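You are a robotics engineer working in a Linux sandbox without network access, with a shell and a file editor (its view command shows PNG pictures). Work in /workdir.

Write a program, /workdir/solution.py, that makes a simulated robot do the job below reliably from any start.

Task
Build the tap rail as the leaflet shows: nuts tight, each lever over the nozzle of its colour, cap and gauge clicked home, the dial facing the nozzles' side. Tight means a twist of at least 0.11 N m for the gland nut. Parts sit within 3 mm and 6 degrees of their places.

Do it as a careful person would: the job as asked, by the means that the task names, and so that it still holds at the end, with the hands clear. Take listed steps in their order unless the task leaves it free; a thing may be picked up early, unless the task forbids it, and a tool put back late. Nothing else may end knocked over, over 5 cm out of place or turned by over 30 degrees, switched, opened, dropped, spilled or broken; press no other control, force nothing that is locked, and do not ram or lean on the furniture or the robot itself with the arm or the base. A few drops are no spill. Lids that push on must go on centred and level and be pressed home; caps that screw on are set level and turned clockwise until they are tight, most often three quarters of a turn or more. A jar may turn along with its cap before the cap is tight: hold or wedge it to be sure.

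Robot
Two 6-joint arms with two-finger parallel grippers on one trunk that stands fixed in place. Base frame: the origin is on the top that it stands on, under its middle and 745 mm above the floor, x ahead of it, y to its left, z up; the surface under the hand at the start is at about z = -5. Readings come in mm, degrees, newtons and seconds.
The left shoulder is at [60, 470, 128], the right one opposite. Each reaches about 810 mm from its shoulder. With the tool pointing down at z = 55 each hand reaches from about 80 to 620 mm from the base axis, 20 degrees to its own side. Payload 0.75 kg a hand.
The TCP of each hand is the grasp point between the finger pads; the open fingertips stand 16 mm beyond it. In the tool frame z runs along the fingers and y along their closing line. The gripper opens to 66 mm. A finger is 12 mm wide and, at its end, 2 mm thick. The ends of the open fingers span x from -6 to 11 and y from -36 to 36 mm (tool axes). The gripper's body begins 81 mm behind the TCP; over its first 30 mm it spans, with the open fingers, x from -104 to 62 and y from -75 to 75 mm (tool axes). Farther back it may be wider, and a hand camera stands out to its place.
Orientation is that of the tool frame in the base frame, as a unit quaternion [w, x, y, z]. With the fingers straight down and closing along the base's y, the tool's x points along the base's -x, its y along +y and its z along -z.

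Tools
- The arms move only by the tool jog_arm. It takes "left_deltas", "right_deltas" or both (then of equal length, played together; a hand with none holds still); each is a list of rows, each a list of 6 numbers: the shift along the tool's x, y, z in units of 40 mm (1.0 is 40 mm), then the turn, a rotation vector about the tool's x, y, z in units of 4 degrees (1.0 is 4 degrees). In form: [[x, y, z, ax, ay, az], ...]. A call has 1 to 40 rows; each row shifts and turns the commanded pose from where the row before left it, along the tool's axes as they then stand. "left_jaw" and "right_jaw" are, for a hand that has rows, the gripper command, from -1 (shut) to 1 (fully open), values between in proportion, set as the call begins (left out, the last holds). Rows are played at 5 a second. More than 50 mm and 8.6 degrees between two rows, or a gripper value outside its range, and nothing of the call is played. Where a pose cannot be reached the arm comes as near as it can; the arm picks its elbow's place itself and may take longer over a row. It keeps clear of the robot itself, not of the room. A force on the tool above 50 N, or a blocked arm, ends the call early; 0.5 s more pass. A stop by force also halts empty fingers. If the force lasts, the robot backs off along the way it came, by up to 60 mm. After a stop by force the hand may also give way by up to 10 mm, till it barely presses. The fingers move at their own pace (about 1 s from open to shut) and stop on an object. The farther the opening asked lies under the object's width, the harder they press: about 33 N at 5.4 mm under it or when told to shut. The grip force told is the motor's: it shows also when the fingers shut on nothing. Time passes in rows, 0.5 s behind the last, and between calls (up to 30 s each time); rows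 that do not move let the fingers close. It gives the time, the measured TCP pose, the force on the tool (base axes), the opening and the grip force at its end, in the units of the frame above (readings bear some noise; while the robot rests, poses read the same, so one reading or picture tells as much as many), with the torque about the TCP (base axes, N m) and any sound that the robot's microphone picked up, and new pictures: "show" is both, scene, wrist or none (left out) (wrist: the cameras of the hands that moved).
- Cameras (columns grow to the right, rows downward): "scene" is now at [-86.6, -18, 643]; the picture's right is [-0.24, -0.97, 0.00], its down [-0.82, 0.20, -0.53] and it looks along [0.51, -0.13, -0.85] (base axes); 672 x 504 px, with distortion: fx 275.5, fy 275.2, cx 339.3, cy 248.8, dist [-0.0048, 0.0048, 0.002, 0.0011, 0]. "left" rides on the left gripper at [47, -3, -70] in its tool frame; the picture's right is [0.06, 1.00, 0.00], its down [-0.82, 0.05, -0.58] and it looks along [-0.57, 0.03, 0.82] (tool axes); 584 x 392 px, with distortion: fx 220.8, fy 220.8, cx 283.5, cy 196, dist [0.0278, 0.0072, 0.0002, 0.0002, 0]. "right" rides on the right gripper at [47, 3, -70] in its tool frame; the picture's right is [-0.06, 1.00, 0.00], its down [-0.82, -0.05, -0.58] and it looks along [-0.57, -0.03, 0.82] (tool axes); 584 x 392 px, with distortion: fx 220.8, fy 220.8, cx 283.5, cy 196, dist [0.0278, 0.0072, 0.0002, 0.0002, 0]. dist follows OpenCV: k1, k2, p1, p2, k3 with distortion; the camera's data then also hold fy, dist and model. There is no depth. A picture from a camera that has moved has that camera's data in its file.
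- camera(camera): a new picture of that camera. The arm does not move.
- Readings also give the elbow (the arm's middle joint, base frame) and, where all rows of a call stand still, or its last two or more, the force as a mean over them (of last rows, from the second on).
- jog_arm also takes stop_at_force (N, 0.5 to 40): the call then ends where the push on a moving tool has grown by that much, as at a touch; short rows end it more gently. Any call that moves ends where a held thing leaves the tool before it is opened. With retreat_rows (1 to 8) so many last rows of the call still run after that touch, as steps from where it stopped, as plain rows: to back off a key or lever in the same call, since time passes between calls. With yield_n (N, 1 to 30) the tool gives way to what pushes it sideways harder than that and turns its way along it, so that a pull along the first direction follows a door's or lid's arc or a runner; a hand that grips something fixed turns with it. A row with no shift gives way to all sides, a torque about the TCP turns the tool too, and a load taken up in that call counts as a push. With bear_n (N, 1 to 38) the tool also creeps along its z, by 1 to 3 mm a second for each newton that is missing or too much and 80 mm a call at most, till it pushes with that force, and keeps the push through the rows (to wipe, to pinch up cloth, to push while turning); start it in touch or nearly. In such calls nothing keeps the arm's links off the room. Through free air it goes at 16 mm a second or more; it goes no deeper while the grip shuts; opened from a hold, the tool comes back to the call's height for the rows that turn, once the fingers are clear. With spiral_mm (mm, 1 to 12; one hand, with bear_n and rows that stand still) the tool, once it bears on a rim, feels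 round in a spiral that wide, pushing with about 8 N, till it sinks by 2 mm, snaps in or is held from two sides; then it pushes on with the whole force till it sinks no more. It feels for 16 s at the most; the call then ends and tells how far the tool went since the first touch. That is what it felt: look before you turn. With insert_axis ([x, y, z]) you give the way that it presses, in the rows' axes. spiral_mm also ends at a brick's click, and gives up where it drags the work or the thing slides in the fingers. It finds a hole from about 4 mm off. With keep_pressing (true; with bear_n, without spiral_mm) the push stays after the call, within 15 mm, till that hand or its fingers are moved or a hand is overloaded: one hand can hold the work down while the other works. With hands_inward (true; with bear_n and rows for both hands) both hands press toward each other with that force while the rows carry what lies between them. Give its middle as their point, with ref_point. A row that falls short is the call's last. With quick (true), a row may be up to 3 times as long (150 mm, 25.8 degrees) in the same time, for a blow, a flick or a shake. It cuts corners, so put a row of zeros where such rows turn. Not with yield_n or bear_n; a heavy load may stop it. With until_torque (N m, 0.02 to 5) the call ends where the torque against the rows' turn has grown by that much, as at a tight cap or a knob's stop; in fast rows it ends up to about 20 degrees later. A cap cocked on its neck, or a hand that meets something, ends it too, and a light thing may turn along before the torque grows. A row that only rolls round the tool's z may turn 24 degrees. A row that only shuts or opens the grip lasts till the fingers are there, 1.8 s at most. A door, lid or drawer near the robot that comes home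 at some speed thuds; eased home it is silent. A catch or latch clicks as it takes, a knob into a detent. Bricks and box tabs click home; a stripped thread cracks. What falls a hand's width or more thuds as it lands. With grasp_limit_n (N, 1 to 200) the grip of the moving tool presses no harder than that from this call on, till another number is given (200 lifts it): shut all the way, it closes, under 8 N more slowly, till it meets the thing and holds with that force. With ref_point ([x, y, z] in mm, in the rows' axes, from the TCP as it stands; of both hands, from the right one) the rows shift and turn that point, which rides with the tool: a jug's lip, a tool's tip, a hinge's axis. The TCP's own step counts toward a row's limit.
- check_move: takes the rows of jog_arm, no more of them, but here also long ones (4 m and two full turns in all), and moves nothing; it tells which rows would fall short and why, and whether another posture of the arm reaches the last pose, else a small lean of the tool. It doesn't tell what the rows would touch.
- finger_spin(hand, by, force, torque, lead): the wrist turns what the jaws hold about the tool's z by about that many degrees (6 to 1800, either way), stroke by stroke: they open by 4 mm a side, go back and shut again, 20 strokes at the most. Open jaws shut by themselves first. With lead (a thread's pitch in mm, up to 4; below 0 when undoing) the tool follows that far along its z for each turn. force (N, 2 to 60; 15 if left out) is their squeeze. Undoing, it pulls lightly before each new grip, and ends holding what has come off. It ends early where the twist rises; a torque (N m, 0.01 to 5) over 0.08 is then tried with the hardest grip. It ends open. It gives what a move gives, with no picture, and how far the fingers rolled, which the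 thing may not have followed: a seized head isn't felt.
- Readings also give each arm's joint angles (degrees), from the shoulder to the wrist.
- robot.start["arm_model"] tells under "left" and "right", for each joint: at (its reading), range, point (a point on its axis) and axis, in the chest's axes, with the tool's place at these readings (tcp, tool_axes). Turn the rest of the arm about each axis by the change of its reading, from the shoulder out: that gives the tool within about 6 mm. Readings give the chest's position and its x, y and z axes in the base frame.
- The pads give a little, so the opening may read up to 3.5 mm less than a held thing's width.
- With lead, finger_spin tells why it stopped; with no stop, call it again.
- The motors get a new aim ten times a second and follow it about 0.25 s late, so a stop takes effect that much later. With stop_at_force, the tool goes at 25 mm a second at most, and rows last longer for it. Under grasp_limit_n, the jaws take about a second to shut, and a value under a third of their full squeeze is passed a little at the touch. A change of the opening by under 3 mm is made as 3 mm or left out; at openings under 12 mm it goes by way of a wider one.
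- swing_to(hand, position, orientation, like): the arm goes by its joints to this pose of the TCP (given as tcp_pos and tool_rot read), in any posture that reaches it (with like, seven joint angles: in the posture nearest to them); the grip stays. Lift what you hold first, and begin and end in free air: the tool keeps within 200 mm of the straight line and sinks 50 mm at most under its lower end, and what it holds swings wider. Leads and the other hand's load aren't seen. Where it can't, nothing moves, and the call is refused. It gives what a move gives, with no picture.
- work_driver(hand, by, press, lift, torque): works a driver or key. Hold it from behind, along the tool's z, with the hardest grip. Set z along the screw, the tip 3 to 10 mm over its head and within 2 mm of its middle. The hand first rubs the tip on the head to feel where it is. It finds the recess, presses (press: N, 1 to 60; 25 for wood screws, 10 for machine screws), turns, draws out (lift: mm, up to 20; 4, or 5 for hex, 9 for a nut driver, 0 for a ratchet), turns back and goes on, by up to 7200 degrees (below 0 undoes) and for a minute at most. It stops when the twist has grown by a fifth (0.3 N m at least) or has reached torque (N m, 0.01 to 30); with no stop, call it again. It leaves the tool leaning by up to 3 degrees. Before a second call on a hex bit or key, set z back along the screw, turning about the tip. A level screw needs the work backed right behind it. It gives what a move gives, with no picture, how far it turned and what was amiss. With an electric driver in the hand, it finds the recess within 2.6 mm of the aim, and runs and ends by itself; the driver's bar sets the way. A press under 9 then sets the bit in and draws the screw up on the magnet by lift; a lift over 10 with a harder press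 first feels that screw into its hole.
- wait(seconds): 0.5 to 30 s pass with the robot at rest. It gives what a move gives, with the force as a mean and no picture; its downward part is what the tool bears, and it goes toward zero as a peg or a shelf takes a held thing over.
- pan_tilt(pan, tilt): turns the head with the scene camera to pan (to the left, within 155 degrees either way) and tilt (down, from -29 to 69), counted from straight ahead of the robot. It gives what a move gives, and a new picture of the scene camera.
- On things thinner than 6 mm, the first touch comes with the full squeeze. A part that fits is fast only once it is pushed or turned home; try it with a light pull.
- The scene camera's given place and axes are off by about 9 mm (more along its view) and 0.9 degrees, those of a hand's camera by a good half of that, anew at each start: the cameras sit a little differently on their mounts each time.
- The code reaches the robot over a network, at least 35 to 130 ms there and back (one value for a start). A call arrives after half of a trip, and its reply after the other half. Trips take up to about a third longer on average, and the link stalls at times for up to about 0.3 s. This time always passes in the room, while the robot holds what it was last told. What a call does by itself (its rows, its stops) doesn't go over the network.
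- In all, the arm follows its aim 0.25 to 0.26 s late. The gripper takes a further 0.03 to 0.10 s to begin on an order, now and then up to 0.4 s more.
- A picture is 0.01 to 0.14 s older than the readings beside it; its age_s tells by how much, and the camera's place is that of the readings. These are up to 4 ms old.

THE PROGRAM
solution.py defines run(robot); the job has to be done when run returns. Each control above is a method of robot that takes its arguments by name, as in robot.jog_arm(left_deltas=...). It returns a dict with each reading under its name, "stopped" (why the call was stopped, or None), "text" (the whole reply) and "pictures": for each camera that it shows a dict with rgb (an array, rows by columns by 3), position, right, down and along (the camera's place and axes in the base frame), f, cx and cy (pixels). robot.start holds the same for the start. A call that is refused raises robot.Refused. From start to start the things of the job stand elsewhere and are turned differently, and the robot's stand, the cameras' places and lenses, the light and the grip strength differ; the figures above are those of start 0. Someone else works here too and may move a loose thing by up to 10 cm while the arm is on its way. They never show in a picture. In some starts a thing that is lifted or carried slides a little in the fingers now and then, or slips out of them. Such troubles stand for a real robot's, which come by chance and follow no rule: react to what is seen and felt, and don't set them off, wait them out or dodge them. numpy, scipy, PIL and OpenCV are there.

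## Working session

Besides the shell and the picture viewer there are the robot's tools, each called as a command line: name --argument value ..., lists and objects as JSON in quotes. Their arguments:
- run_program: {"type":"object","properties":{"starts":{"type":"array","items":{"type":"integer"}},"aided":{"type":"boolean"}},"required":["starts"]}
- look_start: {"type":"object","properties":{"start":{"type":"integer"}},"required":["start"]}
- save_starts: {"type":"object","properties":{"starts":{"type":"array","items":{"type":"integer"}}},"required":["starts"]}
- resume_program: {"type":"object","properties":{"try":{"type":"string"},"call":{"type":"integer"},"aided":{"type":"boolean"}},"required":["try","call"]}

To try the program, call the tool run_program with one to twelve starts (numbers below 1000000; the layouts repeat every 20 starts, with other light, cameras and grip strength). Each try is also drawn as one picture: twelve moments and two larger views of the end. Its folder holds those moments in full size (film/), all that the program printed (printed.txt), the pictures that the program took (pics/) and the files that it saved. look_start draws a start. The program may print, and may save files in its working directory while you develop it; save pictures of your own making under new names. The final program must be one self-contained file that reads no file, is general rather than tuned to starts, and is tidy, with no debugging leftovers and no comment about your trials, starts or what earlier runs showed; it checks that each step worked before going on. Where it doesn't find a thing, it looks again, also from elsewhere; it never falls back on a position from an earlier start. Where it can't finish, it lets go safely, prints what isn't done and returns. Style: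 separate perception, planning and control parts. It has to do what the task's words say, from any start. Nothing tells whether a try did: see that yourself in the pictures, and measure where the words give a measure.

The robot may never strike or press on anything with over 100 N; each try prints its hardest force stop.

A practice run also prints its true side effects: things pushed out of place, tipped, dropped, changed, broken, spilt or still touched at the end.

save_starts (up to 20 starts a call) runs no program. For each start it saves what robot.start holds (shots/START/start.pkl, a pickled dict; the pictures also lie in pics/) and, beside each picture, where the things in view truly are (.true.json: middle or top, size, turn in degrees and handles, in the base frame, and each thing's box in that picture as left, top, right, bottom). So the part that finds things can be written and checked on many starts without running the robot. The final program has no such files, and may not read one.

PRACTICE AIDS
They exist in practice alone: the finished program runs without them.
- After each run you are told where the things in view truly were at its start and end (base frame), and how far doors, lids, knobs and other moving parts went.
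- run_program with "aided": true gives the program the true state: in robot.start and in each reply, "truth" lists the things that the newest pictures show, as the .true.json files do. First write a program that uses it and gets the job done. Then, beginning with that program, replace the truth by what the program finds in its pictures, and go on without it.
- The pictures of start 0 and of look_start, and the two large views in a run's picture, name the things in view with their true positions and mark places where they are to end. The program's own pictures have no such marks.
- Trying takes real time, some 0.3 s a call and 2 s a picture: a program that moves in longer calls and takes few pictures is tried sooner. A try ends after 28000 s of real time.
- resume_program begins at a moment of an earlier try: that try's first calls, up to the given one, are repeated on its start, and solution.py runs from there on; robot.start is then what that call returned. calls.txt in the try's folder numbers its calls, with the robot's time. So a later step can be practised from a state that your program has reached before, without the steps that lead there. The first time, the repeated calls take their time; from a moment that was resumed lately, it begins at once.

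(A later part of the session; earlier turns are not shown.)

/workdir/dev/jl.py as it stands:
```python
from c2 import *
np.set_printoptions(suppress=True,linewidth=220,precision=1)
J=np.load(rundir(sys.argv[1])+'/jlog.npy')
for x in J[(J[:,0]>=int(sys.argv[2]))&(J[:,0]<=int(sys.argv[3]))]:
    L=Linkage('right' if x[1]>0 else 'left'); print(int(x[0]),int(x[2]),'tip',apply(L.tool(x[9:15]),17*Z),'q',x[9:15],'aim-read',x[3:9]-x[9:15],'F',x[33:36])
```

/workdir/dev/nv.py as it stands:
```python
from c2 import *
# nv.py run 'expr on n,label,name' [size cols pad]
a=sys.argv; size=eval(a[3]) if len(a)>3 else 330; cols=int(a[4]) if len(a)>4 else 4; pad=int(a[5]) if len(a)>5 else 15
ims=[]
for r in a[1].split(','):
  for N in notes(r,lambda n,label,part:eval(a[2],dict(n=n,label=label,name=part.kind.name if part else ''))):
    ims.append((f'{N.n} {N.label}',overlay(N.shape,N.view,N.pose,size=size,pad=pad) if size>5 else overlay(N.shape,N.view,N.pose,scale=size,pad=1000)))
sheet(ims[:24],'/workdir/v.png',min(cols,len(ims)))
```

```bash
cd /workdir/dev; ls; ./S 41 210 339 420 | head -120
```

```text
L
S
SB
_res.py
build.sh
c2.py
cal.pkl
cal2.pkl
common.py
d1.pkl
d1.py
d1v.py
d2.pkl
d2.py
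d2.txt
d2v.py
d3.pkl
d3.py
d4.pkl
d4.py
d5.py
d6.py
d7.py
d8.py
dbg.py
drop.py
ds.py
e1.py
e10.py
e11.py
e12.py
e13.py
e14.py
e2.py
e3.py
e4.py
e5.py
e6.py
e7.py
e8.py
e9.py
ed.py
explib.py
final.sh
final_v1.py
fitcore.py
g1.py
g2.py
g3.py
g4.py
j1.py
j2.py
j3.py
j4.py
j5.py
jl.py
kin.py
l1.py
logbot.py
m1.py
m10.py
m11.py
m12.py
m13.py
m14.py
m15.py
m16.py
m17.py
m18.py
m19.py
m2.py
m20.py
m3.py
m4.py
m5.py
m6.py
m7.py
m8.py
m9.py
names.py
nv.py
o0.txt
o1.txt
ps.py
q1.py
q2.py
q3.py
q4.py
q5.py
q6.py
r1.py
r2.py
r3.py
rail_geo.pkl
raw.py
res.sh
s1.py
s2.py
s3.py
short.py
show.py
t.py
t1.py
t2.py
viewlog.py
w1.py
x0.py
x1.py
x2.py
x3.py
x4.py
x5.py
x6.py
x7.py
x8.py
339 inspect gland nut q 0.82 121 [0.2 -0.5 -2.5 -1.7 -0.7 -0.4] yaw-146 tilt2 T[-1.1 0.7 -0.8] yaw169 tilt0
339 sits gland nut [0.1 0.5 -2.1 1.6 0.1 -0.6]
339 ===== nut of the blue tap, tight real 986 cpu 147 sim 693.7
339 MOVE gland nut [187.6 345.4 10.1] left hold (0 0 7) tilts 12 15 open 52 to [186.7 -50.9 43.8] seat cost 1.21 cpu 148
343 locate gland nut q 0.76 147 [-1.0 -0.7 0.2 -1.8 -0.2 -7.7] yaw-163 tilt29 T[2.0 1.0 -0.2] yaw-74 tilt27
344 locate gland nut q 0.93 224 [1.1 1.2 0.1 4.1 -4.0 0.3] yaw-162 tilt25 T[1.3 0.2 -0.6] yaw-74 tilt27
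350 reached err [3.4 -0.3 2.0 -3.6 3.9 0.2] F [1.9 -1.3 0.7] T -0.03 w 51.90 roll 66
352 in hand gland nut q 0.95 244 [0.8 -0.0 0.1 -0.4 -0.2 -0.1] yaw-165 tilt27 T[1.1 0.4 -1.4] yaw-74 tilt27
353 in hand gland nut q 0.66 136 [0.2 0.0 -0.6 -0.4 -0.1 0.0] yaw123 tilt5 T[-1.3 0.8 0.4] yaw-149 tilt7
353 base s 0.63 747 [0.2 0.6 -0.8 0.4 -0.1 -0.0]
354 in hand gland nut q 0.67 141 [0.0 0.1 0.1 -0.4 0.2 0.3] yaw123 tilt4 T[-0.9 1.1 0.7] yaw-149 tilt6
371 hop 0 18.21
372 in hand gland nut q 0.60 113 [-0.1 0.1 0.1 -0.4 -0.1 0.1] yaw124 tilt6 T[-0.8 1.0 0.4] yaw-147 tilt8
386 hop 1 16.01
387 in hand gland nut q 0.59 107 [0.1 0.0 0.0 -0.2 0.4 0.3] yaw124 tilt5 T[-0.9 0.9 0.5] yaw-147 tilt7
400 hop 2 17.18
401 in hand gland nut q 0.67 138 [-0.1 0.0 -0.0 -0.2 -0.3 0.1] yaw124 tilt6 T[-1.0 0.5 0.9] yaw-147 tilt7
401 base s 0.70 753 [0.2 -0.1 -1.3 0.1 0.1 0.0]
414 hop 3 21.89
415 in hand gland nut q 0.63 125 [-0.1 0.1 0.0 -0.3 -0.3 0.0] yaw124 tilt6 T[-0.4 1.1 0.9] yaw-147 tilt7
415 base s 0.66 798 [0.0 -0.0 -1.0 0.3 0.1 -0.0]
```

```bash
cd /workdir/dev; ./S 41 210 420 730 | cut -c1-170 | head -120; cat ../src/85_hands.py 2>/dev/null | head -5; ls ../src
```

```text
430 hop 4 21.14
431 in hand gland nut q 0.66 136 [-0.0 0.0 0.1 -0.3 0.1 0.4] yaw124 tilt6 T[-0.5 0.5 1.1] yaw-147 tilt7
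431 base s 0.68 807 [0.1 0.1 -1.1 0.2 0.1 0.1]
446 hop 5 19.00
447 in hand gland nut q 0.64 126 [0.1 0.0 -0.1 0.0 0.4 0.1] yaw125 tilt6 T[-0.7 0.5 0.4] yaw-146 tilt7
447 base s 0.67 808 [0.0 0.0 -1.2 0.2 0.1 0.0]
461 hop 6 22.41
462 in hand gland nut q 0.62 118 [-0.0 0.0 -0.0 -0.2 0.0 0.4] yaw124 tilt6 T[-0.8 1.4 0.6] yaw-146 tilt7
462 base s 0.67 782 [0.1 -0.2 -0.8 0.3 0.1 0.0]
477 hop 7 22.57
478 in hand gland nut q 0.64 129 [-0.0 0.0 -0.0 0.0 -0.2 -0.0] yaw125 tilt6 T[-0.6 1.3 0.4] yaw-145 tilt7
478 base s 0.61 776 [-0.2 0.2 -1.8 0.2 0.2 -0.1]
493 hop 8 25.04
494 in hand gland nut q 0.59 107 [-0.1 -0.0 0.2 -0.2 -0.1 0.4] yaw124 tilt6 T[-0.6 1.4 1.0] yaw-146 tilt7
494 base s 0.63 767 [-0.1 -0.1 -1.2 0.2 0.1 -0.0]
514 hop 9 26.88
515 in hand gland nut q 0.65 133 [0.0 0.0 0.0 -0.1 -0.0 0.5] yaw124 tilt6 T[-0.9 0.9 0.7] yaw-145 tilt6
515 base s 0.62 771 [0.1 0.1 -0.6 0.3 -0.1 0.1]
531 hop 10 27.12
532 in hand gland nut q 0.70 152 [0.0 0.0 0.0 -0.2 0.0 0.6] yaw124 tilt6 T[-0.5 1.5 0.3] yaw-144 tilt6
532 base s 0.60 771 [0.1 0.1 -0.8 0.2 0.0 0.0]
551 hop 11 25.55
552 in hand gland nut q 0.67 139 [0.0 -0.0 -0.0 -0.0 -0.1 0.3] yaw124 tilt6 T[-1.1 1.1 0.3] yaw-144 tilt6
572 hop 12 28.45
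573 in hand gland nut q 0.65 133 [0.1 0.0 0.0 0.1 0.2 -0.0] yaw125 tilt6 T[-0.3 1.2 1.3] yaw-143 tilt6
573 base s 0.66 773 [-0.3 0.3 -0.8 0.3 0.1 -0.0]
590 hop 13 27.68
591 in hand gland nut q 0.64 132 [-0.1 0.0 0.0 -0.0 -0.2 0.2] yaw125 tilt6 T[-1.2 0.8 0.8] yaw-143 tilt6
591 base s 0.63 775 [0.3 -0.3 -1.0 0.3 0.1 0.0]
608 hop 14 29.03
609 in hand gland nut q 0.67 143 [0.3 -0.1 -0.2 0.3 1.0 -0.4] yaw125 tilt5 T[-0.5 1.0 0.2] yaw-143 tilt6
609 base s 0.62 760 [-0.2 0.2 -0.9 0.3 0.0 -0.0]
626 hop 15 31.88
626 nut of the blue tap, tight: the gland nut doesn't go into its seat
626 SETBACK insert < set_in < bring < advance < do
630 in hand gland nut q 0.86 219 [0.1 0.0 0.1 0.1 0.4 0.0] yaw-40 tilt0 T[-1.2 0.7 -0.5] yaw53 tilt1
638 locate gland nut q 0.71 131 [-0.2 -3.6 -0.4 -0.0 0.1 -0.0] yaw-40 tilt0 T[-0.9 0.6 0.5] yaw53 tilt0
638 MOVE gland nut [134.9 48.4 1.5] left hold (0 0 7) tilts 0 0 open 52 to [186.7 -50.4 43.8] seat cost 1.25 cpu 156
639 locate gland nut q 0.84 195 [-0.2 -0.1 -0.6 0.2 0.2 -0.1] yaw-40 tilt0 T[-0.7 0.6 1.1] yaw53 tilt0
640 locate gland nut q 0.83 208 [-1.2 1.2 1.0 0.0 -0.0 0.0] yaw-40 tilt0 T[0.5 -0.6 0.1] yaw53 tilt0
643 reached err [0.1 -0.6 0.3 0.0 0.0 -0.2] F [0.8 0.5 2.1] T -0.03 w 52.10 roll -91
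645 in hand gland nut q 0.74 187 [0.0 -0.0 -0.1 0.3 -0.1 0.1] yaw-40 tilt0 T[-0.6 0.7 0.2] yaw52 tilt1
647 in hand gland nut q 0.71 172 [0.1 0.0 0.3 0.1 0.7 -0.2] yaw-40 tilt1 T[-1.5 0.8 1.3] yaw52 tilt0
647 base s 0.67 1189 [0.2 -0.2 -0.2 0.3 -0.0 0.0]
648 in hand gland nut q 0.77 200 [-0.1 0.1 -0.5 -0.2 -1.0 -0.9] yaw-39 tilt1 T[-1.3 1.0 0.6] yaw52 tilt1
648 base s 0.68 1090 [-0.1 0.2 -0.4 0.4 -0.1 0.1]
660 hop 0 1.39
663 inspect gland nut q 0.80 122 [0.4 -0.2 0.0 -1.1 -0.3 -105.3] yaw-146 tilt1 T[-0.4 0.6 0.6] yaw51 tilt0
663 sits gland nut [0.1 0.1 0.6 0.4 -0.6 -0.5]
672 stroke err [0.9 -0.1 -1.5 -0.0 0.0 0.2] F [1.9 3.7 13.8] T 0.04 w 34.80 roll 160
680 stroke err [-0.6 0.2 -1.6 -0.0 -0.0 0.6] F [-1.2 -2.6 11.9] T 0.01 w 35.00 roll 160
688 stroke err [0.0 -0.0 -1.3 -0.0 -0.0 0.6] F [0.7 3.6 10.8] T 0.01 w 34.50 roll 159
696 stroke err [0.1 -0.1 -0.0 0.1 -0.1 0.5] F [-1.2 -1.7 14.4] T 0.05 w 35.00 roll -147
697 more err [0.1 -0.1 -0.1 0.3 -0.1 0.4] F [0.5 1.1 12.7] T 0.01 w 35.00 roll -146
698 more err [0.1 -0.1 -0.0 0.1 -0.1 0.6] F [-0.5 -0.4 12.6] T 0.08 w 35.00 roll -145
699 more err [0.1 -0.1 -0.1 0.2 -0.1 0.3] F [-0.3 -1.6 13.3] T -0.01 w 35.00 roll -143
700 more err [0.0 -0.1 -0.1 0.2 -0.1 0.4] F [0.3 0.2 12.9] T 0.05 w 35.00 roll -142
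701   ! jog_arm stopped in row 36 (right hand): the torque grew by the amount asked; the commanded pose is now the measured one
701 stroke slow err [0.0 0.0 0.0 0.0 0.0 0.0] F [-1.2 1.0 4.1] T -0.17 w 34.50 roll -49
702 more err [0.1 -0.0 0.1 -0.0 -0.0 1.2] F [0.3 1.1 6.4] T 0.01 w 34.50 roll -49
703 more err [0.1 -0.1 0.1 -0.1 -0.1 1.9] F [-0.1 1.1 5.2] T 0.09 w 34.50 roll -48
704 more err [0.1 -0.1 0.1 -0.2 -0.0 2.1] F [0.1 1.8 5.3] T 0.14 w 34.50 roll -47
705 more err [0.1 -0.1 0.1 -0.1 -0.0 1.8] F [0.1 1.2 4.5] T 0.11 w 34.50 roll -46
706 more err [-0.0 -0.1 0.1 -0.2 0.1 2.0] F [0.4 1.8 4.3] T 0.14 w 34.50 roll -45
707 more err [-0.0 -0.1 0.0 -0.1 0.0 2.0] F [0.7 2.0 4.8] T 0.14 w 34.50 roll -44
708 more err [-0.0 -0.1 0.0 -0.1 0.0 2.1] F [-0.3 1.7 5.2] T 0.15 w 34.50 roll -43
709 more err [-0.0 -0.1 0.0 -0.1 0.0 1.8] F [0.1 0.6 5.5] T 0.18 w 34.50 roll -41
710 more err [-0.0 -0.1 0.0 -0.2 0.0 1.9] F [1.4 1.7 6.3] T 0.16 w 34.50 roll -40
711 more err [-0.0 -0.1 0.0 -0.0 0.0 2.0] F [-0.4 -0.8 6.2] T 0.16 w 34.50 roll -39
712 more err [-0.0 -0.1 -0.0 -0.1 -0.1 2.2] F [-0.9 -0.6 4.6] T 0.20 w 34.50 roll -38
713 more err [-0.0 -0.1 -0.0 -0.1 -0.1 2.2] F [-0.1 -0.8 6.1] T 0.19 w 34.50 roll -37
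714 more err [-0.0 -0.1 -0.0 -0.1 -0.1 3.3] F [-1.0 -2.1 3.9] T 0.33 w 34.50 roll -36
719 base s 0.67 2142 [0.2 0.3 0.2 -0.1 -0.3 0.1]
719 inspect gland nut q 0.73 107 [0.2 -0.1 -2.9 -0.1 -0.8 -0.1] yaw-146 tilt1 T[-0.7 0.2 -0.5] yaw51 tilt0
719 sits gland nut [0.0 0.2 -2.3 1.0 -0.0 -0.7]
719 ===== red lever over its nozzle real 1530 cpu 159 sim 1155.3
721 inspect taper plug q 0.78 64 [-0.1 0.2 0.0 0.3 -0.0 -1.2] yaw-146 tilt0 T[-1.5 1.3 1.0] yaw34 tilt0
721 sits taper plug [0.2 0.0 -0.4 -0.0 0.2 -0.5]
721 MOVE red lever [219.4 -224.3 12.1] right hold (0 0 7) tilts 5 5 open 35.90 to [295.7 23.9 66.8] seat cost 0.59 cpu 159
722 locate red lever q 0.94 195 [1.4 0.2 -0.6 -0.1 -0.1 0.5] yaw-21 tilt0 T[-0.0 -0.5 0.4] yaw-21 tilt0
723 locate red lever q 0.89 206 [-1.3 -0.4 0.2 -0.3 -0.2 -0.7] yaw-22 tilt1 T[1.5 -0.2 0.2] yaw-21 tilt0
726 reached err [0.1 0.2 -1.2 -0.5 0.3 0.0] F [0.9 -0.2 3.0] T -0.02 w 35.40 roll -9
728 in hand red lever q 0.59 96 [0.1 0.1 -0.1 0.2 1.0 0.8] yaw-22 tilt1 T[1.1 0.3 -0.7] yaw-22 tilt0
729 in hand red lever q 0.70 128 [0.1 -0.2 -0.0 0.0 1.0 0.3] yaw-146 tilt1 T[-0.3 0.2 -0.6] yaw-146 tilt1
730 in hand red lever q 0.70 128 [0.0 -0.0 0.1 0.1 0.1 -0.0] yaw-146 tilt0 T[-0.9 0.1 -0.4] yaw-146 tilt2


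class Handler:
    """Picks parts up, carries them, and sets, turns and presses them into place."""

00_head.py
10_geometry.py
20_shape.py
25_models.py
27_kinds.py
30_linkage.py
40_view.py
45_survey.py
50_bench.py
55_parts.py
60_paths.py
65_grips.py
70_arm.py
80_crew.py
85_hands.py
90_job.py
```

```bash
cd /workdir; cat src/85_hands.py
```

```text
class Handler:
    """Picks parts up, carries them, and sets, turns and presses them into place."""

    TIPS = FINGERTIP * Z
    HOPS = [(0, 0)] * 2 + [(radius * math.cos(angle), radius * math.sin(angle))
                           for radius, count in ((1.0, 6), (1.9, 8)) for angle in np.arange(count) * 2 * np.pi / count]

    def __init__(self, crew, lookout):
        self.crew, self.lookout, self.bench = crew, lookout, crew.bench

    def lose(self, part, how):
        self.bench.forget(part)
        raise Setback(f"the {part.kind.name} {how}")

    def sight_base(self, base, view, held=None):
        """Finds the rail or a board in a close view. Returns the map from the bench to the arm's reckoning."""
        shape = self.bench.assembly(base)
        found = fit(shape, [view], base.pose, spread([2, 2, 2, 0.4, 0.4, 0.5]), NEAR, held)
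        if found.support < 0.55:
            other = find_near(shape, view, base.pose, 15, clutter=held)
            if other.support > max(found.support + 0.1, 0.55):
                found = other
        dbg_fit("base", shape, view, found, base.pose)
        if found.support < (0.4 if held is None else 0.33):
            raise Strayed("the rail or a board is no longer where it was")
        self.bench.move(base, found.pose)
        return found.pose @ inverse(base.pose)

    def anchor(self, view, part):
        """The view with its camera's pose corrected by what stands around a part."""
        if part.seat is None:
            return anchored(view, self.bench.obstacles(part))
        return view.seen_from(inverse(self.sight_base(part.seat.base, view)) @ view.pose)

    def locate(self, part, view):
        """Corrects a part's pose by a close view. Returns its pose as the arm that took the view reckons it."""
        true_view = self.anchor(view, part)
        found = find_seated(part, [true_view], self.bench) if part.seat else refind(part, true_view, self.bench)
        dbg_part("locate", part, true_view, found)
        if found.quality > (0.42 if part.seat is None else 0.6):
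            part.pose = found.pose
        elif part.seat is None:
            self.lose(part, "is no longer where it was")
        return view.pose @ inverse(true_view.pose) @ part.pose

    def inspect(self, part, views=()):
        """Finds how a part sits in its seat, from more sides if the first view leaves a doubt."""
        seen, found = [], None
        for view in itertools.islice(itertools.chain(views, self.lookout.close_views(part.middle + 15 * Z)), 3):
            seen.append(self.anchor(view, part))
            found = find_seated(part, seen, self.bench)
            dbg_part("inspect", part, seen[-1], found)
            if found.quality > 0.4:
                part.pose = found.pose
            telling = part.kind not in LEVERS or angle_between(view.eye - part.middle, Z) > 22
            if found.quality > 0.62 and telling and part.seat.holds(part):
                break
        dbg("sits", part.kind.name, part.seat.error(part))
        if found is not None and found.quality <= 0.4 and not self.bench.captive(part):
            self.lose(part, "is not in its seat")

    def reach(self, part, move):
        """Brings the open fingers around a part, looking on the way in."""
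        arm, tool = self.crew.arms[move.side], part.pose @ move.tool
        view = self.crew.look_from(arm, tool @ shift(0, 0, -STANDOFF), move.opening)
        for last_look in False, True:
            before, seen = part.pose, self.locate(part, view)
            spin = rotation_vector(inverse(before) @ part.pose)[2]
            if angle_between(before[:3, 2], part.pose[:3, 2]) > 9 or abs(spin) > 40 and not part.kind.round:
                raise Setback(f"the {part.kind.name} lies otherwise than it seemed")
            grip = turn(Z, -spin * part.kind.round) @ inverse(before) @ tool
            tool = part.pose @ grip
            if not last_look:
                view = arm.view(arm.slide(seen @ grip @ shift(0, 0, -26), rest=1, show="wrist"))
        for back in 13, 5, 0:
            arm.correct(self.TIPS, height=True)
            arm.slide(seen @ grip @ shift(0, 0, -back), 10)
        arm.steer(self.TIPS, 1.0)
        dbg_arm("reached", arm)
        return arm, seen

    def grasp(self, part, move):
        arm, seen = self.reach(part, move)
        arm.grip(0)
        if not -5 < arm.opening - move.hold.width < 3:
            dbg_arm("gripped", arm)
            self.withdraw(arm, move.opening)
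            if part.seat is None:
                self.bench.forget(part)
            raise Setback(f"the {part.kind.name} didn't come between the fingers as planned")
        part.hold, part.grasp, arm.load = move.hold, squared_up(inverse(arm.tool) @ seen, move.hold), part
        return arm, seen

    @staticmethod
    def withdraw(arm, opening, **options):
        """Opens the fingers and draws them back the way they came."""
        arm.relax()
        if arm.load is not None:
            arm.load.pose, arm.load = arm.tool @ arm.load.grasp, None
        arm.grip(min(opening, FULL_OPENING))
        return arm.slide(arm.linkage.tool(arm.goal) @ shift(0, 0, -STANDOFF), rest=1, **options)

    def check_grip(self, arm):
        if arm.opening < 3:
            part, arm.load = arm.load, None
            part.pose = part.kind.standing(part.pose, np.r_[apply(arm.tool, self.TIPS)[:2], self.bench.table])
            self.lose(part, "slipped out of the fingers")

    def check_load(self, arm, view):
        """Finds how the part now sits in the fingers."""
        self.check_grip(arm)
        part, view = arm.load, view.seen_from(arm.calibration.mount)
        found = find_in_hand(part, view)
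        dbg_part("in hand", part, view, found)
        if found.quality < 0.3:
            raise Setback(f"the {part.kind.name} has shifted in the fingers")
        part.grasp, part.pose = found.pose, arm.tool @ found.pose

    def pick(self, part, move):
        arm, _ = self.grasp(part, move)
        part.seat, part.fast, self.crew.link.clicked = None, False, False
        self.check_load(arm, arm.view(arm.slide(shift(0, 0, LIFT) @ arm.linkage.tool(arm.goal), rest=1, show="wrist")))
        return arm

    @staticmethod
    def lower(arm, target, rim=0.0, play=np.inf):
        """Lowers the load onto a pose, centring it over the rim. Tells how far over the pose it was stopped."""
        grasp, stalls, waits = arm.load.grasp, 0, 0
        wanted, off = (arm.linkage.tool(arm.goal) @ grasp - target)[2, 3], (arm.tool @ grasp - target)[:3, 3]
        while off[2] > 1.2 and wanted > -15 and stalls < 4 and not (stalls and arm.force[2] > 14 - 3 * stalls):
            wait = rim - 1 < off[2] < rim + 4 and np.linalg.norm(off[:2]) > 0.5 * play and waits < 4 and not stalls
            wanted -= 0 if wait else 5 if 8 < off[2] < rim - 4 else 3
            arm.correct(grasp[:3, 3])
            arm.slide(shift(0, 0, wanted) @ target @ inverse(grasp), 8)
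            before, off = off, (arm.tool @ grasp - target)[:3, 3]
            waits, stalls = waits + wait, (stalls + 1) * (before[2] - off[2] < 0.8 and not wait)
            dbg_step(arm, target, wanted)
        return off[2]

    def put(self, arm, target):
        """Sets the load down on the table or a board."""
        part = arm.load
        view = self.crew.look_from(arm, shift(0, 0, LIFT) @ target @ inverse(part.grasp))
        self.check_grip(arm)
        with contextlib.suppress(Setback):
            self.check_load(arm, view)
        if not self.crew.planner(part).manages(arm.side, part, target, 10):
            raise Setback(f"the {part.kind.name} can't be set down as it is held")
        reckoned = view.pose @ inverse(self.anchor(view, part).pose) @ target
        arm.slide(shift(0, 0, 8) @ reckoned @ inverse(part.grasp))
        self.lower(arm, shift(0, 0, -1) @ reckoned)
        reply = self.withdraw(arm, part.hold.width + 10, show="wrist")
        part.pose = target
        self.locate(part, arm.view(reply))

    def take_aim(self, arm, seat, yaw, view):
        """The seat's pose as the arm reckons it, from a view of the load over it."""
        part = arm.load
        self.check_load(arm, view)
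        target = self.sight_base(seat.base, view, Shape().add(part.shape, part.pose)) @ seat.pose(yaw)
        if not self.crew.planner(part).manages(arm.side, part, seat.pose(yaw), seat.rim - seat.home):
            raise Setback(f"the {part.kind.name} can't go in as it is held")
        return target

    def insert(self, arm, seat, yaw):
        """Lowers the load into a seat, trying all round it where it is stopped. Returns the seat's reckoned pose."""
        part, depth = arm.load, seat.rim - seat.home
        view = self.crew.look_from(arm, shift(0, 0, depth + HOVER) @ seat.pose(yaw) @ inverse(part.grasp))
        target, height = self.take_aim(arm, seat, yaw, view), depth + 2
        for attempt, hop in enumerate(self.HOPS):
            aside = shift(*np.multiply(hop, seat.play), 0)
            reply = arm.slide(shift(0, 0, height + 6) @ aside @ target @ inverse(part.grasp), 10, rest=1, show="wrist")
            target = self.take_aim(arm, seat, yaw, arm.view(reply))
            height = self.lower(arm, aside @ target, min(height + 1, depth), seat.play)
            dbg("hop", attempt, height)
            if height < min(2.5 + attempt, 5):
                part.seat, part.adjustments = seat, 0
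                return target
        raise Setback(f"the {part.kind.name} doesn't go into its seat")

    @staticmethod
    def square(arm, target):
        """Turns the load in its seat till it heads like the target or one of its twins."""
        arm.relax()
        centre = pose((arm.tool @ arm.load.grasp)[:3, 3])
        for _ in range(4):
            turns = [difference(target, arm.tool @ arm.load.grasp @ twin)[3:] for twin in arm.load.kind.twins]
            angle = min(turns, key=np.linalg.norm)[2]
            if abs(angle) < 0.4:
                break
            tool = inverse(centre) @ arm.linkage.tool(arm.goal)
            tools = [centre @ turn(Z, share * angle) @ tool for share in np.linspace(0, 1, 16)[1:]]
            arm.follow(arm.linkage.joints(np.array(tools)), 20)

    def leave(self, arm):
        """Lets go of the load in its seat and looks how it sits."""
        part = arm.load
        self.inspect(part, [arm.view(self.withdraw(arm, part.hold.width + 10, show="wrist"))])

    def align(self, part, click=False):
        """Takes hold of a seated part, turns it toward its due heading, and pushes it home if it is to click."""
        yaw = part.seat.error(part)[5]
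        angle = np.clip(-yaw, -95, 95)
        target = part.pose @ turn(part.pose[2, :3], angle)
        move = self.crew.planner(part).move(part.pose, [target], part.kind.fine_holds, most_roll=140)
        part.adjustments += 1
        if move is None:
            raise Setback(f"the {part.kind.name} can't be turned")
        arm, seen = self.grasp(part, move)
        target = seen @ inverse(part.pose) @ part.seat.pose(yaw + angle)
        self.check_load(arm, arm.view())
        self.square(arm, target)
        if click and angle == -yaw:
            self.bear_down(arm)
        elif part.kind in LEVERS:
            self.lower(arm, target)
        self.leave(arm)

    def bear_down(self, arm):
        """Pushes straight down, harder and harder, till a click is heard."""
        for force in range(4, 49, 4):
            if self.crew.link.clicked or np.linalg.norm(arm.force) > 41:
                break
            arm.correct(self.TIPS)
            arm.follow([arm.goal], 6, push=np.r_[-force * Z, 0, 0, 0])
            dbg_arm(f"press {force}", arm)

    def press(self, part):
        """Presses on a seated part's top with the shut fingers."""
        top = (0, 0, part.shape.points[:, 2].max())
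        move = self.crew.planner(part).move(part.pose, [part.pose], [Hold(top, None, 0, (-3,))], most_roll=30)
        part.adjustments += 1
        if move is None or part.adjustments > 6:
            raise Hopeless(f"the {part.kind.name} can't be pressed home")
        arm, _ = self.reach(part, move._replace(opening=0))
        arm.slide(shift(0, 0, -3) @ arm.linkage.tool(arm.goal), 4)
        self.bear_down(arm)
        arm.follow([arm.goal], 15)
        arm.slide(shift(0, 0, 12) @ arm.linkage.tool(arm.goal))
        self.inspect(part, [arm.view(self.withdraw(arm, 16, show="wrist"))])

    def wrench(self, nut, grip):
        """The arm that can roll its hand farthest about a seated nut, and its first and last roll."""
        options = []
        for arm in self.crew.arms.values():
            space = Space(arm.linkage, self.crew.obstacles(arm, nut), 50)
            joints, high = (arm.linkage.joints(shift(0, 0, z) @ nut.seat.pose() @ grip) for z in (-4, 45))
            margin = min(arm.linkage.margin(np.r_[each[:5], 0]) for each in (joints, high))
            free = {roll: space.gap(np.r_[joints[:5], roll]) > 5 for roll in range(-160, 161, 10)}
            for is_free, run in itertools.groupby(free, free.get):
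                first, *_, last = 2 * list(run)
                if is_free and margin > -2 and last - first >= 60:
                    options.append((last - first + 6 * min(margin, 40), arm.side, first, last))
        if not options:
            raise Hopeless("no hand can turn the gland nut")
        _, side, first, last = max(options)
        return self.crew.arms[side], first, last

    def screw_down(self, nut):
        """Turns a nut clockwise, stroke by stroke, till the wrist feels it tight."""
        grip = pose((0, 0, 13), DOWN)
        arm, first, last = self.wrench(nut, grip)

        def posture(place):
            return np.r_[arm.linkage.joints(level(place, place[2, 3] - nut.sunk) @ grip)[:5], first]

        view = self.crew.look_from(arm, shift(0, 0, 45) @ arm.linkage.tool(posture(nut.seat.pose())), 50)
        seen = self.sight_base(self.bench.rail, view) @ nut.seat.pose()
        arm.slide(shift(0, 0, 22) @ arm.linkage.tool(posture(seen)))
        arm.correct(self.TIPS, height=True)
        for _ in range(math.ceil(1800 / (last - first))):
            arm.follow([posture(seen)], arm.STEADY)
            arm.steer(self.TIPS, 1.2)
            arm.grip(0)
            if abs(arm.opening - NUT.holds[0].width) > 5:
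                break
            arm.relax()
            nut.fast = self.stroke(arm, nut, last)
            arm.relax()
            arm.grip(50)
            if nut.fast:
                break
            arm.roll(first, 110)
        self.inspect(nut, [arm.view(self.withdraw(arm, 50, show="wrist"))])
        if not nut.fast:
            raise Setback("the gland nut doesn't get tight")
        nut.pose = level(nut.seat.pose(), self.bench.table + NUT_DOWN)

    @staticmethod
    def stroke(arm, nut, last):
        """Bears on the nut and rolls the hand on to the last roll, or till the nut is tight; tells whether it is."""
        first, free = arm.goal[5], (nut.seat.home - nut.sunk - NUT_DOWN - 0.3) / THREAD_PITCH * 360
        bearing, twists, tight = np.r_[-8 * Z, 0, 0, 0], [], False
        arm.roll(first, 20, push=bearing)
        arm.roll(np.clip(first + free, first, last), 100, push=bearing, until_torque=0.12)
        dbg_arm("stroke", arm)
        while not tight and arm.goal[5] < (last + 6 if arm.twist > 0.12 else last - 1):
            if len(twists) >= 4 and np.mean(twists[-3:]) < 0.065:
                twists.clear()
                arm.roll(last, 14, push=bearing, until_torque=0.05)
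                dbg_arm("stroke slow", arm)
            else:
                arm.roll(arm.goal[5] + 1.2, 20, push=bearing)
                twists.append(arm.twist)
                tight = arm.twist >= TIGHT or sum(twists[-4:]) >= 4 * 0.8 * TIGHT
                dbg_arm("more", arm)
        nut.sunk += (arm.joints[5] - first) / 360 * THREAD_PITCH
        return tight

    def put_away(self, arm):
        """Sets the load down wherever the arm can, so that it can be taken up afresh."""
        part = arm.load
        if apply(arm.tool @ part.grasp, part.shape.points)[:, 2].min() < self.bench.table + 90:
            arm.slide(shift(0, 0, 35) @ arm.linkage.tool(arm.goal))
        target = self.crew.planner(part).resting_place(arm.side, part, arm.tool @ part.grasp)
        if target is None:
            raise Hopeless(f"there is no room to set the {part.kind.name} down")
        with self.bench.trying(target @ inverse(part.grasp)):
            self.put(arm, target)

    def let_go(self, arm):
        """Lowers the load right where it is till something bears it, and lets go of it."""
        part = arm.load
        part.pose = arm.tool @ part.grasp
        self.lower(arm, part.kind.standing(part.pose, np.r_[part.middle[:2], self.bench.table]))
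        self.withdraw(arm, part.hold.width + 10)

    def free_hand(self, arm):
        """Gets a hand empty and out of any tight spot."""
        if arm.load is None:
            space, back = self.crew.space(arm, arm.opening), arm.linkage.joints(arm.tool @ shift(0, 0, -STANDOFF))
            if arm is self.crew.busy and space.gap(arm.joints) < min(12, space.gap(back) - 2):
                self.withdraw(arm, arm.opening + 6)
        elif arm.load.seat is not None:
            self.leave(arm)
        else:
            arm.grip(0)
            self.check_grip(arm)
            self.put_away(arm)
```

```bash
cd /workdir/dev; cat S; ls -d ../*041*210* ../*/041*210* 2>/dev/null; d=$(ls -d ../*/041*210* | head -1); awk '$1>=352 && $1<=388' $d/printed.txt | cut -c1-200; awk '$1>=606 && $1<=628' $d/printed.txt | cut -c1-200
```

```text
#!/bin/sh
# S run start from to [drop pattern]
awk -v a=$3 -v b=$4 '$1>=a && $1<=b' /workdir/runs/$(printf %03d $1)_start$2/log.txt | grep -v "${5:-END\| low }" | cut -c1-190
../runs/041_start210
```

```bash
cd /workdir/dev; ./S 41 210 354 388 END; ./S 41 210 608 630 END; python nv.py 41_210 'n in (353,354,372,387,609,630) and label=="in hand"' 300 3 60
```

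```text
354 in hand gland nut q 0.67 141 [0.0 0.1 0.1 -0.4 0.2 0.3] yaw123 tilt4 T[-0.9 1.1 0.7] yaw-149 tilt6
355    low 31 [-4.3 4.8 62.9] Fz -0
356    low 28 [-1.0 1.2 59.6] Fz 1
357    low 25 [-0.2 1.3 55.3] Fz 2
358    low 22 [0.5 -0.4 53.2] Fz 1
359    low 19 [0.0 0.4 48.9] Fz 2
360    low 16 [0.2 -0.2 48.1] Fz 2
361    low 13 [0.3 -0.6 45.8] Fz 2
362    low 10 [0.1 -0.3 41.8] Fz 2
363    low 7 [-0.5 0.8 38.3] Fz 1
364    low 4 [-0.4 0.6 37.1] Fz 0
365    low 1 [-0.4 -0.8 34.6] Fz 2
366    low -2 [-0.4 -0.4 32.0] Fz 2
367    low -5 [0.7 -1.1 29.7] Fz 2
368    low -5 [0.2 0.5 27.2] Fz -0
369    low -8 [0.3 -0.2 26.6] Fz 0
370    low -11 [-0.2 -0.2 22.2] Fz 0
371    low -16 [-0.2 -0.7 18.2] Fz 2
371 hop 0 18.21
372 in hand gland nut q 0.60 113 [-0.1 0.1 0.1 -0.4 -0.1 0.1] yaw124 tilt6 T[-0.8 1.0 0.4] yaw-147 tilt8
373    low 22 [0.7 -0.3 58.3] Fz -1
374    low 19 [-1.9 1.0 52.2] Fz 1
375    low 16 [1.0 0.6 49.3] Fz 2
376    low 13 [0.4 1.2 43.3] Fz 2
377    low 10 [-0.8 -0.1 42.3] Fz 1
378    low 7 [-1.0 -0.1 38.2] Fz 2
379    low 4 [0.3 -0.9 38.1] Fz 2
380    low 1 [0.9 0.1 36.1] Fz 2
381    low -2 [0.7 -0.5 32.3] Fz 2
382    low -5 [-1.5 -0.3 28.4] Fz 1
383    low -8 [0.2 -0.4 25.1] Fz -0
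384    low -11 [0.3 0.4 22.1] Fz 2
385    low -14 [0.2 0.1 21.2] Fz 1
386    low -17 [0.1 -0.2 16.0] Fz 0
386 hop 1 16.01
387 in hand gland nut q 0.59 107 [0.1 0.0 0.0 -0.2 0.4 0.3] yaw124 tilt5 T[-0.9 0.9 0.5] yaw-147 tilt7
388    low 19 [-0.6 -0.0 58.3] Fz 1
608    low -17 [-0.1 1.3 29.0] Fz 1
608 hop 14 29.03
609 in hand gland nut q 0.67 143 [0.3 -0.1 -0.2 0.3 1.0 -0.4] yaw125 tilt5 T[-0.5 1.0 0.2] yaw-143 tilt6
609 base s 0.62 760 [-0.2 0.2 -0.9 0.3 0.0 -0.0]
610    low 32 [-0.9 2.6 81.9] Fz 2
611    low 29 [-0.8 2.0 80.0] Fz 2
612    low 26 [-0.1 2.2 76.5] Fz 1
613    low 23 [-0.2 1.9 72.1] Fz 1
614    low 20 [-0.3 2.6 65.7] Fz -1
615    low 17 [-0.3 2.1 64.6] Fz -2
616    low 14 [-0.2 3.4 57.7] Fz 1
617    low 11 [-1.0 3.2 55.6] Fz 0
618    low 8 [-0.8 3.5 54.2] Fz 0
619    low 5 [0.0 2.4 48.2] Fz -3
620    low 2 [-0.3 2.2 46.2] Fz 2
621    low -1 [-0.6 1.6 45.3] Fz -0
622    low -4 [-1.1 2.0 40.3] Fz 2
623    low -7 [-1.2 1.1 40.3] Fz 2
624    low -10 [-1.1 1.5 36.5] Fz 1
625    low -13 [-0.6 1.8 34.0] Fz 1
626    low -16 [-0.7 2.1 31.9] Fz 2
626 hop 15 31.88
626 nut of the blue tap, tight: the gland nut doesn't go into its seat
626 SETBACK insert < set_in < bring < advance < do
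630 in hand gland nut q 0.86 219 [0.1 0.0 0.1 0.1 0.4 0.0] yaw-40 tilt0 T[-1.2 0.7 -0.5] yaw53 tilt1
```

View /workdir/v.png

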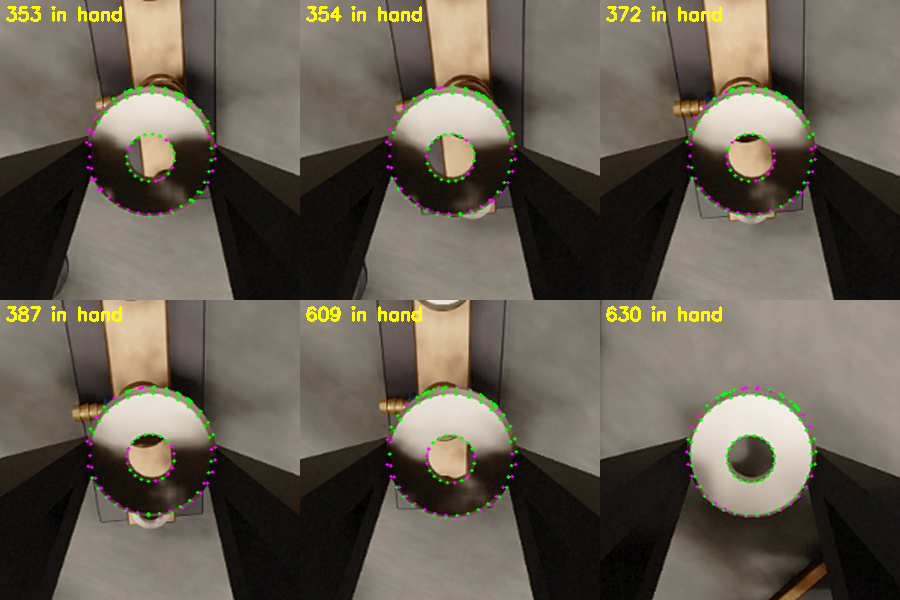

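```bash
cd /workdir; cat src/70_arm.py; cd dev; python jl.py 41_210 342 358
```

```text
# ----------------------------------------------------------------------------
# Control: the arms, with their soft and sticky joints.
# ----------------------------------------------------------------------------

class Setback(Exception):
    """A step didn't go as planned; looking again and another attempt may mend it."""


class Strayed(Setback):
    """The rail or a board isn't where it was."""


class NoWay(Setback):
    """The arm can't get to a pose from where it is."""


class Hopeless(Setback):
    """Trying again at once won't help."""


class Link:
    """The robot, the last readings that it gave, and whether it has heard a click."""

    def __init__(self, robot):
        self.robot, self.reading, self.clicked = robot, robot.start, False

    def call(self, control, **arguments):
        try:
            reply = getattr(self.robot, control)(**arguments)
        except self.robot.Refused as refusal:
            raise Setback(f"{control} was refused: {refusal}") from refusal
        if "left_tcp_pos" in reply:
            self.reading = reply
        self.clicked |= any(sound in str(reply.get("heard")) for sound in ("snap", "click"))
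        return reply


class Arm:
    """Moves one arm to true joint angles by aiming past them as far as weight and friction need."""

    STIFFNESS = np.array([0.75, 4.4, 3.9, 0.18, 0.65, 0.18])
    BRISK, STEADY = 40.0, 16.0

    def __init__(self, link, side):
        self.link, self.side, self.linkage = link, side, Linkage(side)
        camera = stated_camera_pose(link.robot.start["pictures"][side])
        self.calibration = Calibration(self.linkage, inverse(self.stated_tool) @ camera)
        self.aim, self.rows_played, self.load, self.last_view = self.read, math.inf, None, None
        self._forget_command()

    def _forget_command(self):
        self.goal = self.urged = self.joints
        self.way, self.trim, self.push = np.zeros((3, 6))

    def _reading(self, name):
        return self.link.reading[f"{self.side}_{name}"]

    @property
    def stated_tool(self):
        return pose(self._reading("tcp_pos"), Rotation.from_quat(np.roll(self._reading("tool_rot"), -1)).as_matrix())

    @property
    def read(self):
        return self.linkage.joints(self.stated_tool, np.inf)

    @property
    def joints(self):
        return self.calibration.true(self.read)

    @property
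    def tool(self):
        return self.linkage.tool(self.joints)

    @property
    def opening(self):
        return float(self._reading("gripper_width"))

    @property
    def force(self):
        return np.array(self._reading("ft_force"), float)

    @property
    def twist(self):
        """The torque against a clockwise turn, seen from above."""
        return float(self._reading("wrist_torque")[2])

    def view(self, reply=None):
        """The view of the hand's camera in the last reply, or a new one."""
        reply = reply or self.link.call("camera", camera=self.side)
        self.last_view = View(reply["pictures"][self.side], self.calibration.camera(self.read), self.read)
        mask_fingers(self.last_view, self.tool, self.opening)
        return self.last_view

    def take_over(self):
        """Commands the pose that the arm has, so that the command, from which all rows count, is known."""
        self._forget_command()
        aim, flip = self._aim_for(self.goal, self.push), self.linkage.sign
        tool, like = self.linkage.tool(aim), np.insert(aim * [flip, 1, 1, flip, 1, flip], 2, 0)
        quaternion = np.roll(Rotation.from_matrix(tool[:3, :3]).as_quat(), 1)
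        self.link.call("swing_to", hand=self.side, position=tool[:3, 3].tolist(),
                       orientation=quaternion.tolist(), like=like.tolist())
        self.aim, self.rows_played = aim, 0

    def _aim_for(self, joints, push):
        sag = self.linkage.sag(joints)
        droop = np.array([0, -1.75 * sag[1], -0.52, 0, 0, 0])
        friction = np.array([0.11, 0.22 + abs(sag[1]), 0.42, 0.13, 0.2, 0.17])
        torque = self.linkage.jacobian(joints).T @ np.r_[np.degrees(push[:3]) / 1000, push[3:]]
        urged = joints + self.trim + torque / self.STIFFNESS
        self.goal, self.urged, self.way = joints, urged, np.clip(self.way + (urged - self.urged) / 0.15, -1, 1)
        return self.calibration.read(urged) + droop + friction * self.way

    def _rows_to(self, aim):
        step = inverse(self.linkage.tool(self.aim)) @ self.linkage.tool(aim)
        row = np.r_[step[:3, 3] / 40, rotation_vector(step) / 4].round(7)
        if np.linalg.norm(row[:3]) > 1.2 or np.linalg.norm(row[3:]) > (2.1 if row[:5].any() else 5.9):
            return self._rows_to((self.aim + aim) / 2) + self._rows_to(aim)
        self.aim = aim
        return [row.tolist()]

    def _play(self, rows, opening=None, **options):
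        if opening is not None:
            options[f"{self.side}_jaw"] = float(np.clip(2 * opening / FULL_OPENING - 1, -1, 1))
        self.rows_played += len(rows)
        for first in range(0, len(rows), 40):
            before = self.read
            reply = self.link.call("jog_arm", **{f"{self.side}_deltas": rows[first:first + 40]}, **options)
            if reply["stopped"] or "out of reach" in reply["text"]:
                # A stop leaves the command where the arm then was, before it sagged.
                self.aim, self.rows_played = self.read, math.inf
                self._forget_command()
                if not reply["stopped"]:
                    raise NoWay(f"a pose is out of the {self.side} arm's reach")
                if "torque grew" not in reply["stopped"]:
                    raise Setback(reply["stopped"])
                self.aim[:5] = before[:5]
                break
        return reply

    def follow(self, path, pace=BRISK, push=np.zeros(6), rest=0, **options):
        """Goes through these joint angles at up to pace mm a row, while its push (N, N m) changes to push."""
        path = np.vstack([self.goal, path])
        tools = [self.linkage.tool(joints) for joints in path]
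        shifts, turns = np.linalg.norm([difference(b, a).reshape(2, 3) for a, b in zip(tools, tools[1:])], axis=2).T
        lengths = np.maximum(shifts, 5 * np.maximum(turns, np.abs(np.diff(path[:, 5]))))
        marks = np.r_[0, np.cumsum(lengths + 1e-6)]
        effort = max(marks[-1], np.linalg.norm((push - self.push) * [1, 1, 1, 50, 50, 50]))
        for count in itertools.count(1):
            speeds = np.minimum(np.minimum(np.arange(count), np.arange(count)[::-1]) + 1, 3) * pace / 3
            if speeds.sum() >= effort:
                break
        rows = []
        for share in np.cumsum(speeds) / speeds.sum():
            joints = np.array([np.interp(share * marks[-1], marks, column) for column in path.T])
            rows += self._rows_to(self._aim_for(joints, self.push + share * (push - self.push)))
        self.push = push
        return self._play(rows + [[0.0] * 6] * rest, **options)

    def slide(self, tool, pace=STEADY, **options):
        """Takes the tool to this pose in a straight line."""
        return self.follow(straight_path(self.linkage, self.goal, tool), pace, **options)

    def roll(self, angle, pace, **options):
        """Turns the last joint alone to this angle."""
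        return self.follow([np.r_[self.goal[:5], angle]], pace, **options)

    def error(self, point):
        """The shift and turn by which a point of the tool falls short of its goal."""
        return difference(self.linkage.tool(self.goal) @ pose(point), self.tool @ pose(point))

    def correct(self, point, height=False):
        """Lets the next move make up for a point's error: sideways by the wrist, which sticks least."""
        slope = carry(self.tool[:3, :3] @ point) @ self.linkage.jacobian(self.goal)
        rows, joints = ([0, 1, 2, 5], [1, 3, 4, 5]) if height else ([0, 1, 5], [3, 4, 5])
        step = np.linalg.pinv(slope[np.ix_(rows, joints)], 0.02) @ self.error(point)[rows].clip(-4, 4)
        self.trim[joints] = np.clip(self.trim[joints] + 0.7 * step, -2.5, 2.5)

    def steer(self, point, tolerance):
        """Works a point of the tool up to its goal."""
        for _ in range(3):
            error = self.error(point)
            off_height = not -1.6 < error[2] < 3.5
            if np.linalg.norm(error[:2]) < tolerance and not off_height:
                break
            self.correct(point, off_height)
            self.follow([self.goal])

    def relax(self):
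        """Aims at the posture that the arm has, so that it presses on nothing."""
        self._forget_command()
        return self.follow([self.goal])

    def grip(self, opening, **options):
        rows = 2 + math.ceil(abs(self.opening - opening) / 16)
        return self._play([[0.0] * 6] * rows, opening, **options)
343 14 tip [189.  362.3  71.9] q [-30.8 -38.4 151.   -8.1  60.1  55.5] aim-read [-0.6 -0.1  0.1  0.1 -0.6 -0.7] F [ 0.8 -0.8  2.2]
344 7 tip [190.6 353.   28.2] q [-28.3 -28.  155.1 -14.6  48.7  65.6] aim-read [-0.3  0.   0.   0.  -0.2 -0.3] F [-0.7  0.1  3. ]
345 9 tip [190.  351.8  26.8] q [-29.2 -27.6 155.1 -14.3  48.2  64.5] aim-read [ -8.1   0.9   1.5   7.1  -5.7 -13.5] F [1.9 0.6 2.6]
346 3 tip [189.5 348.3  16. ] q [-30.  -24.6 155.8 -15.3  45.1  63.6] aim-read [ -7.6   0.9   1.5   6.8  -5.8 -12.8] F [ 0.6 -0.8  3.6]
347 2 tip [189.1 347.1   7.8] q [-30.5 -22.6 156.5 -15.9  42.6  64.1] aim-read [ -7.3   1.1   1.2   6.8  -5.6 -13. ] F [0.5 0.7 2.4]
348 1 tip [188.8 347.1   6.1] q [-30.5 -22.1 156.5 -16.1  42.3  64.2] aim-read [ -7.4   1.    1.2   6.9  -5.9 -13.1] F [-1.1  0.9  1.9]
349 1 tip [189.6 345.8   5.9] q [-30.7 -21.9 156.6 -16.4  41.8  64.4] aim-read [ -7.2   0.8   1.2   7.1  -6.  -13.3] F [-0.6 -0.5  1.4]
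350 1 tip [191.5 345.3   5.5] q [-30.7 -21.8 156.6 -16.4  41.1  64. ] aim-read [ -7.2   0.7   1.1   7.3  -5.5 -13.4] F [ 1.9 -1.3  0.7]
351 6 tip [190.8 345.6   5.3] q [-30.6 -21.9 156.7 -16.5  41.1  64.2] aim-read [ -7.3   0.8   1.    7.5  -5.5 -13.6] F [-0.3  0.9 -0.3]
352 7 tip [199.3 344.5  66.1] q [-29.6 -31.2 148.5 -12.7  57.7  59.1] aim-read [ -8.3  -0.9   0.9   6.5  -4.  -12.6] F [ 0.6 -1.  -5. ]
353 16 tip [180.  -48.5 126.8] q [-81.3  38.1  49.5  10.8  92.7  73.2] aim-read [-1.4  4.8 -2.8  3.9  0.1 -2.6] F [ 0.  -1.8  1.9]
354 4 tip [178.7 -48.8 113.6] q [-81.6  39.1  50.3  11.2  91.9  72.7] aim-read [-1.2  5.3 -3.5  3.7  0.6 -2.5] F [ 0.4 -1.1  1.5]
355 2 tip [178.8 -50.4 109.2] q [-81.6  39.4  50.6  11.1  91.3  71.3] aim-read [-0.9  5.3 -3.9  3.8  0.3 -2.7] F [-1.1  4.8 -0.5]
356 2 tip [181.9 -54.  106. ] q [-81.6  39.4  51.2  11.6  89.5  70.8] aim-read [-1.   5.3 -3.8  4.1  0.7 -2.8] F [-0.3 -1.1  0.8]
357 2 tip [182.6 -53.9 101.9] q [-81.6  39.5  51.9  11.9  88.8  70.3] aim-read [-1.   5.3 -4.1  4.   0.6 -2.7] F [-0.6 -2.2  2.2]
358 2 tip [183.3 -55.7  99.8] q [-81.6  39.4  52.4  12.   87.8  70.2] aim-read [-1.   5.4 -4.1  3.8  0.9 -2.6] F [-0.4 -2.2  1.4]
```

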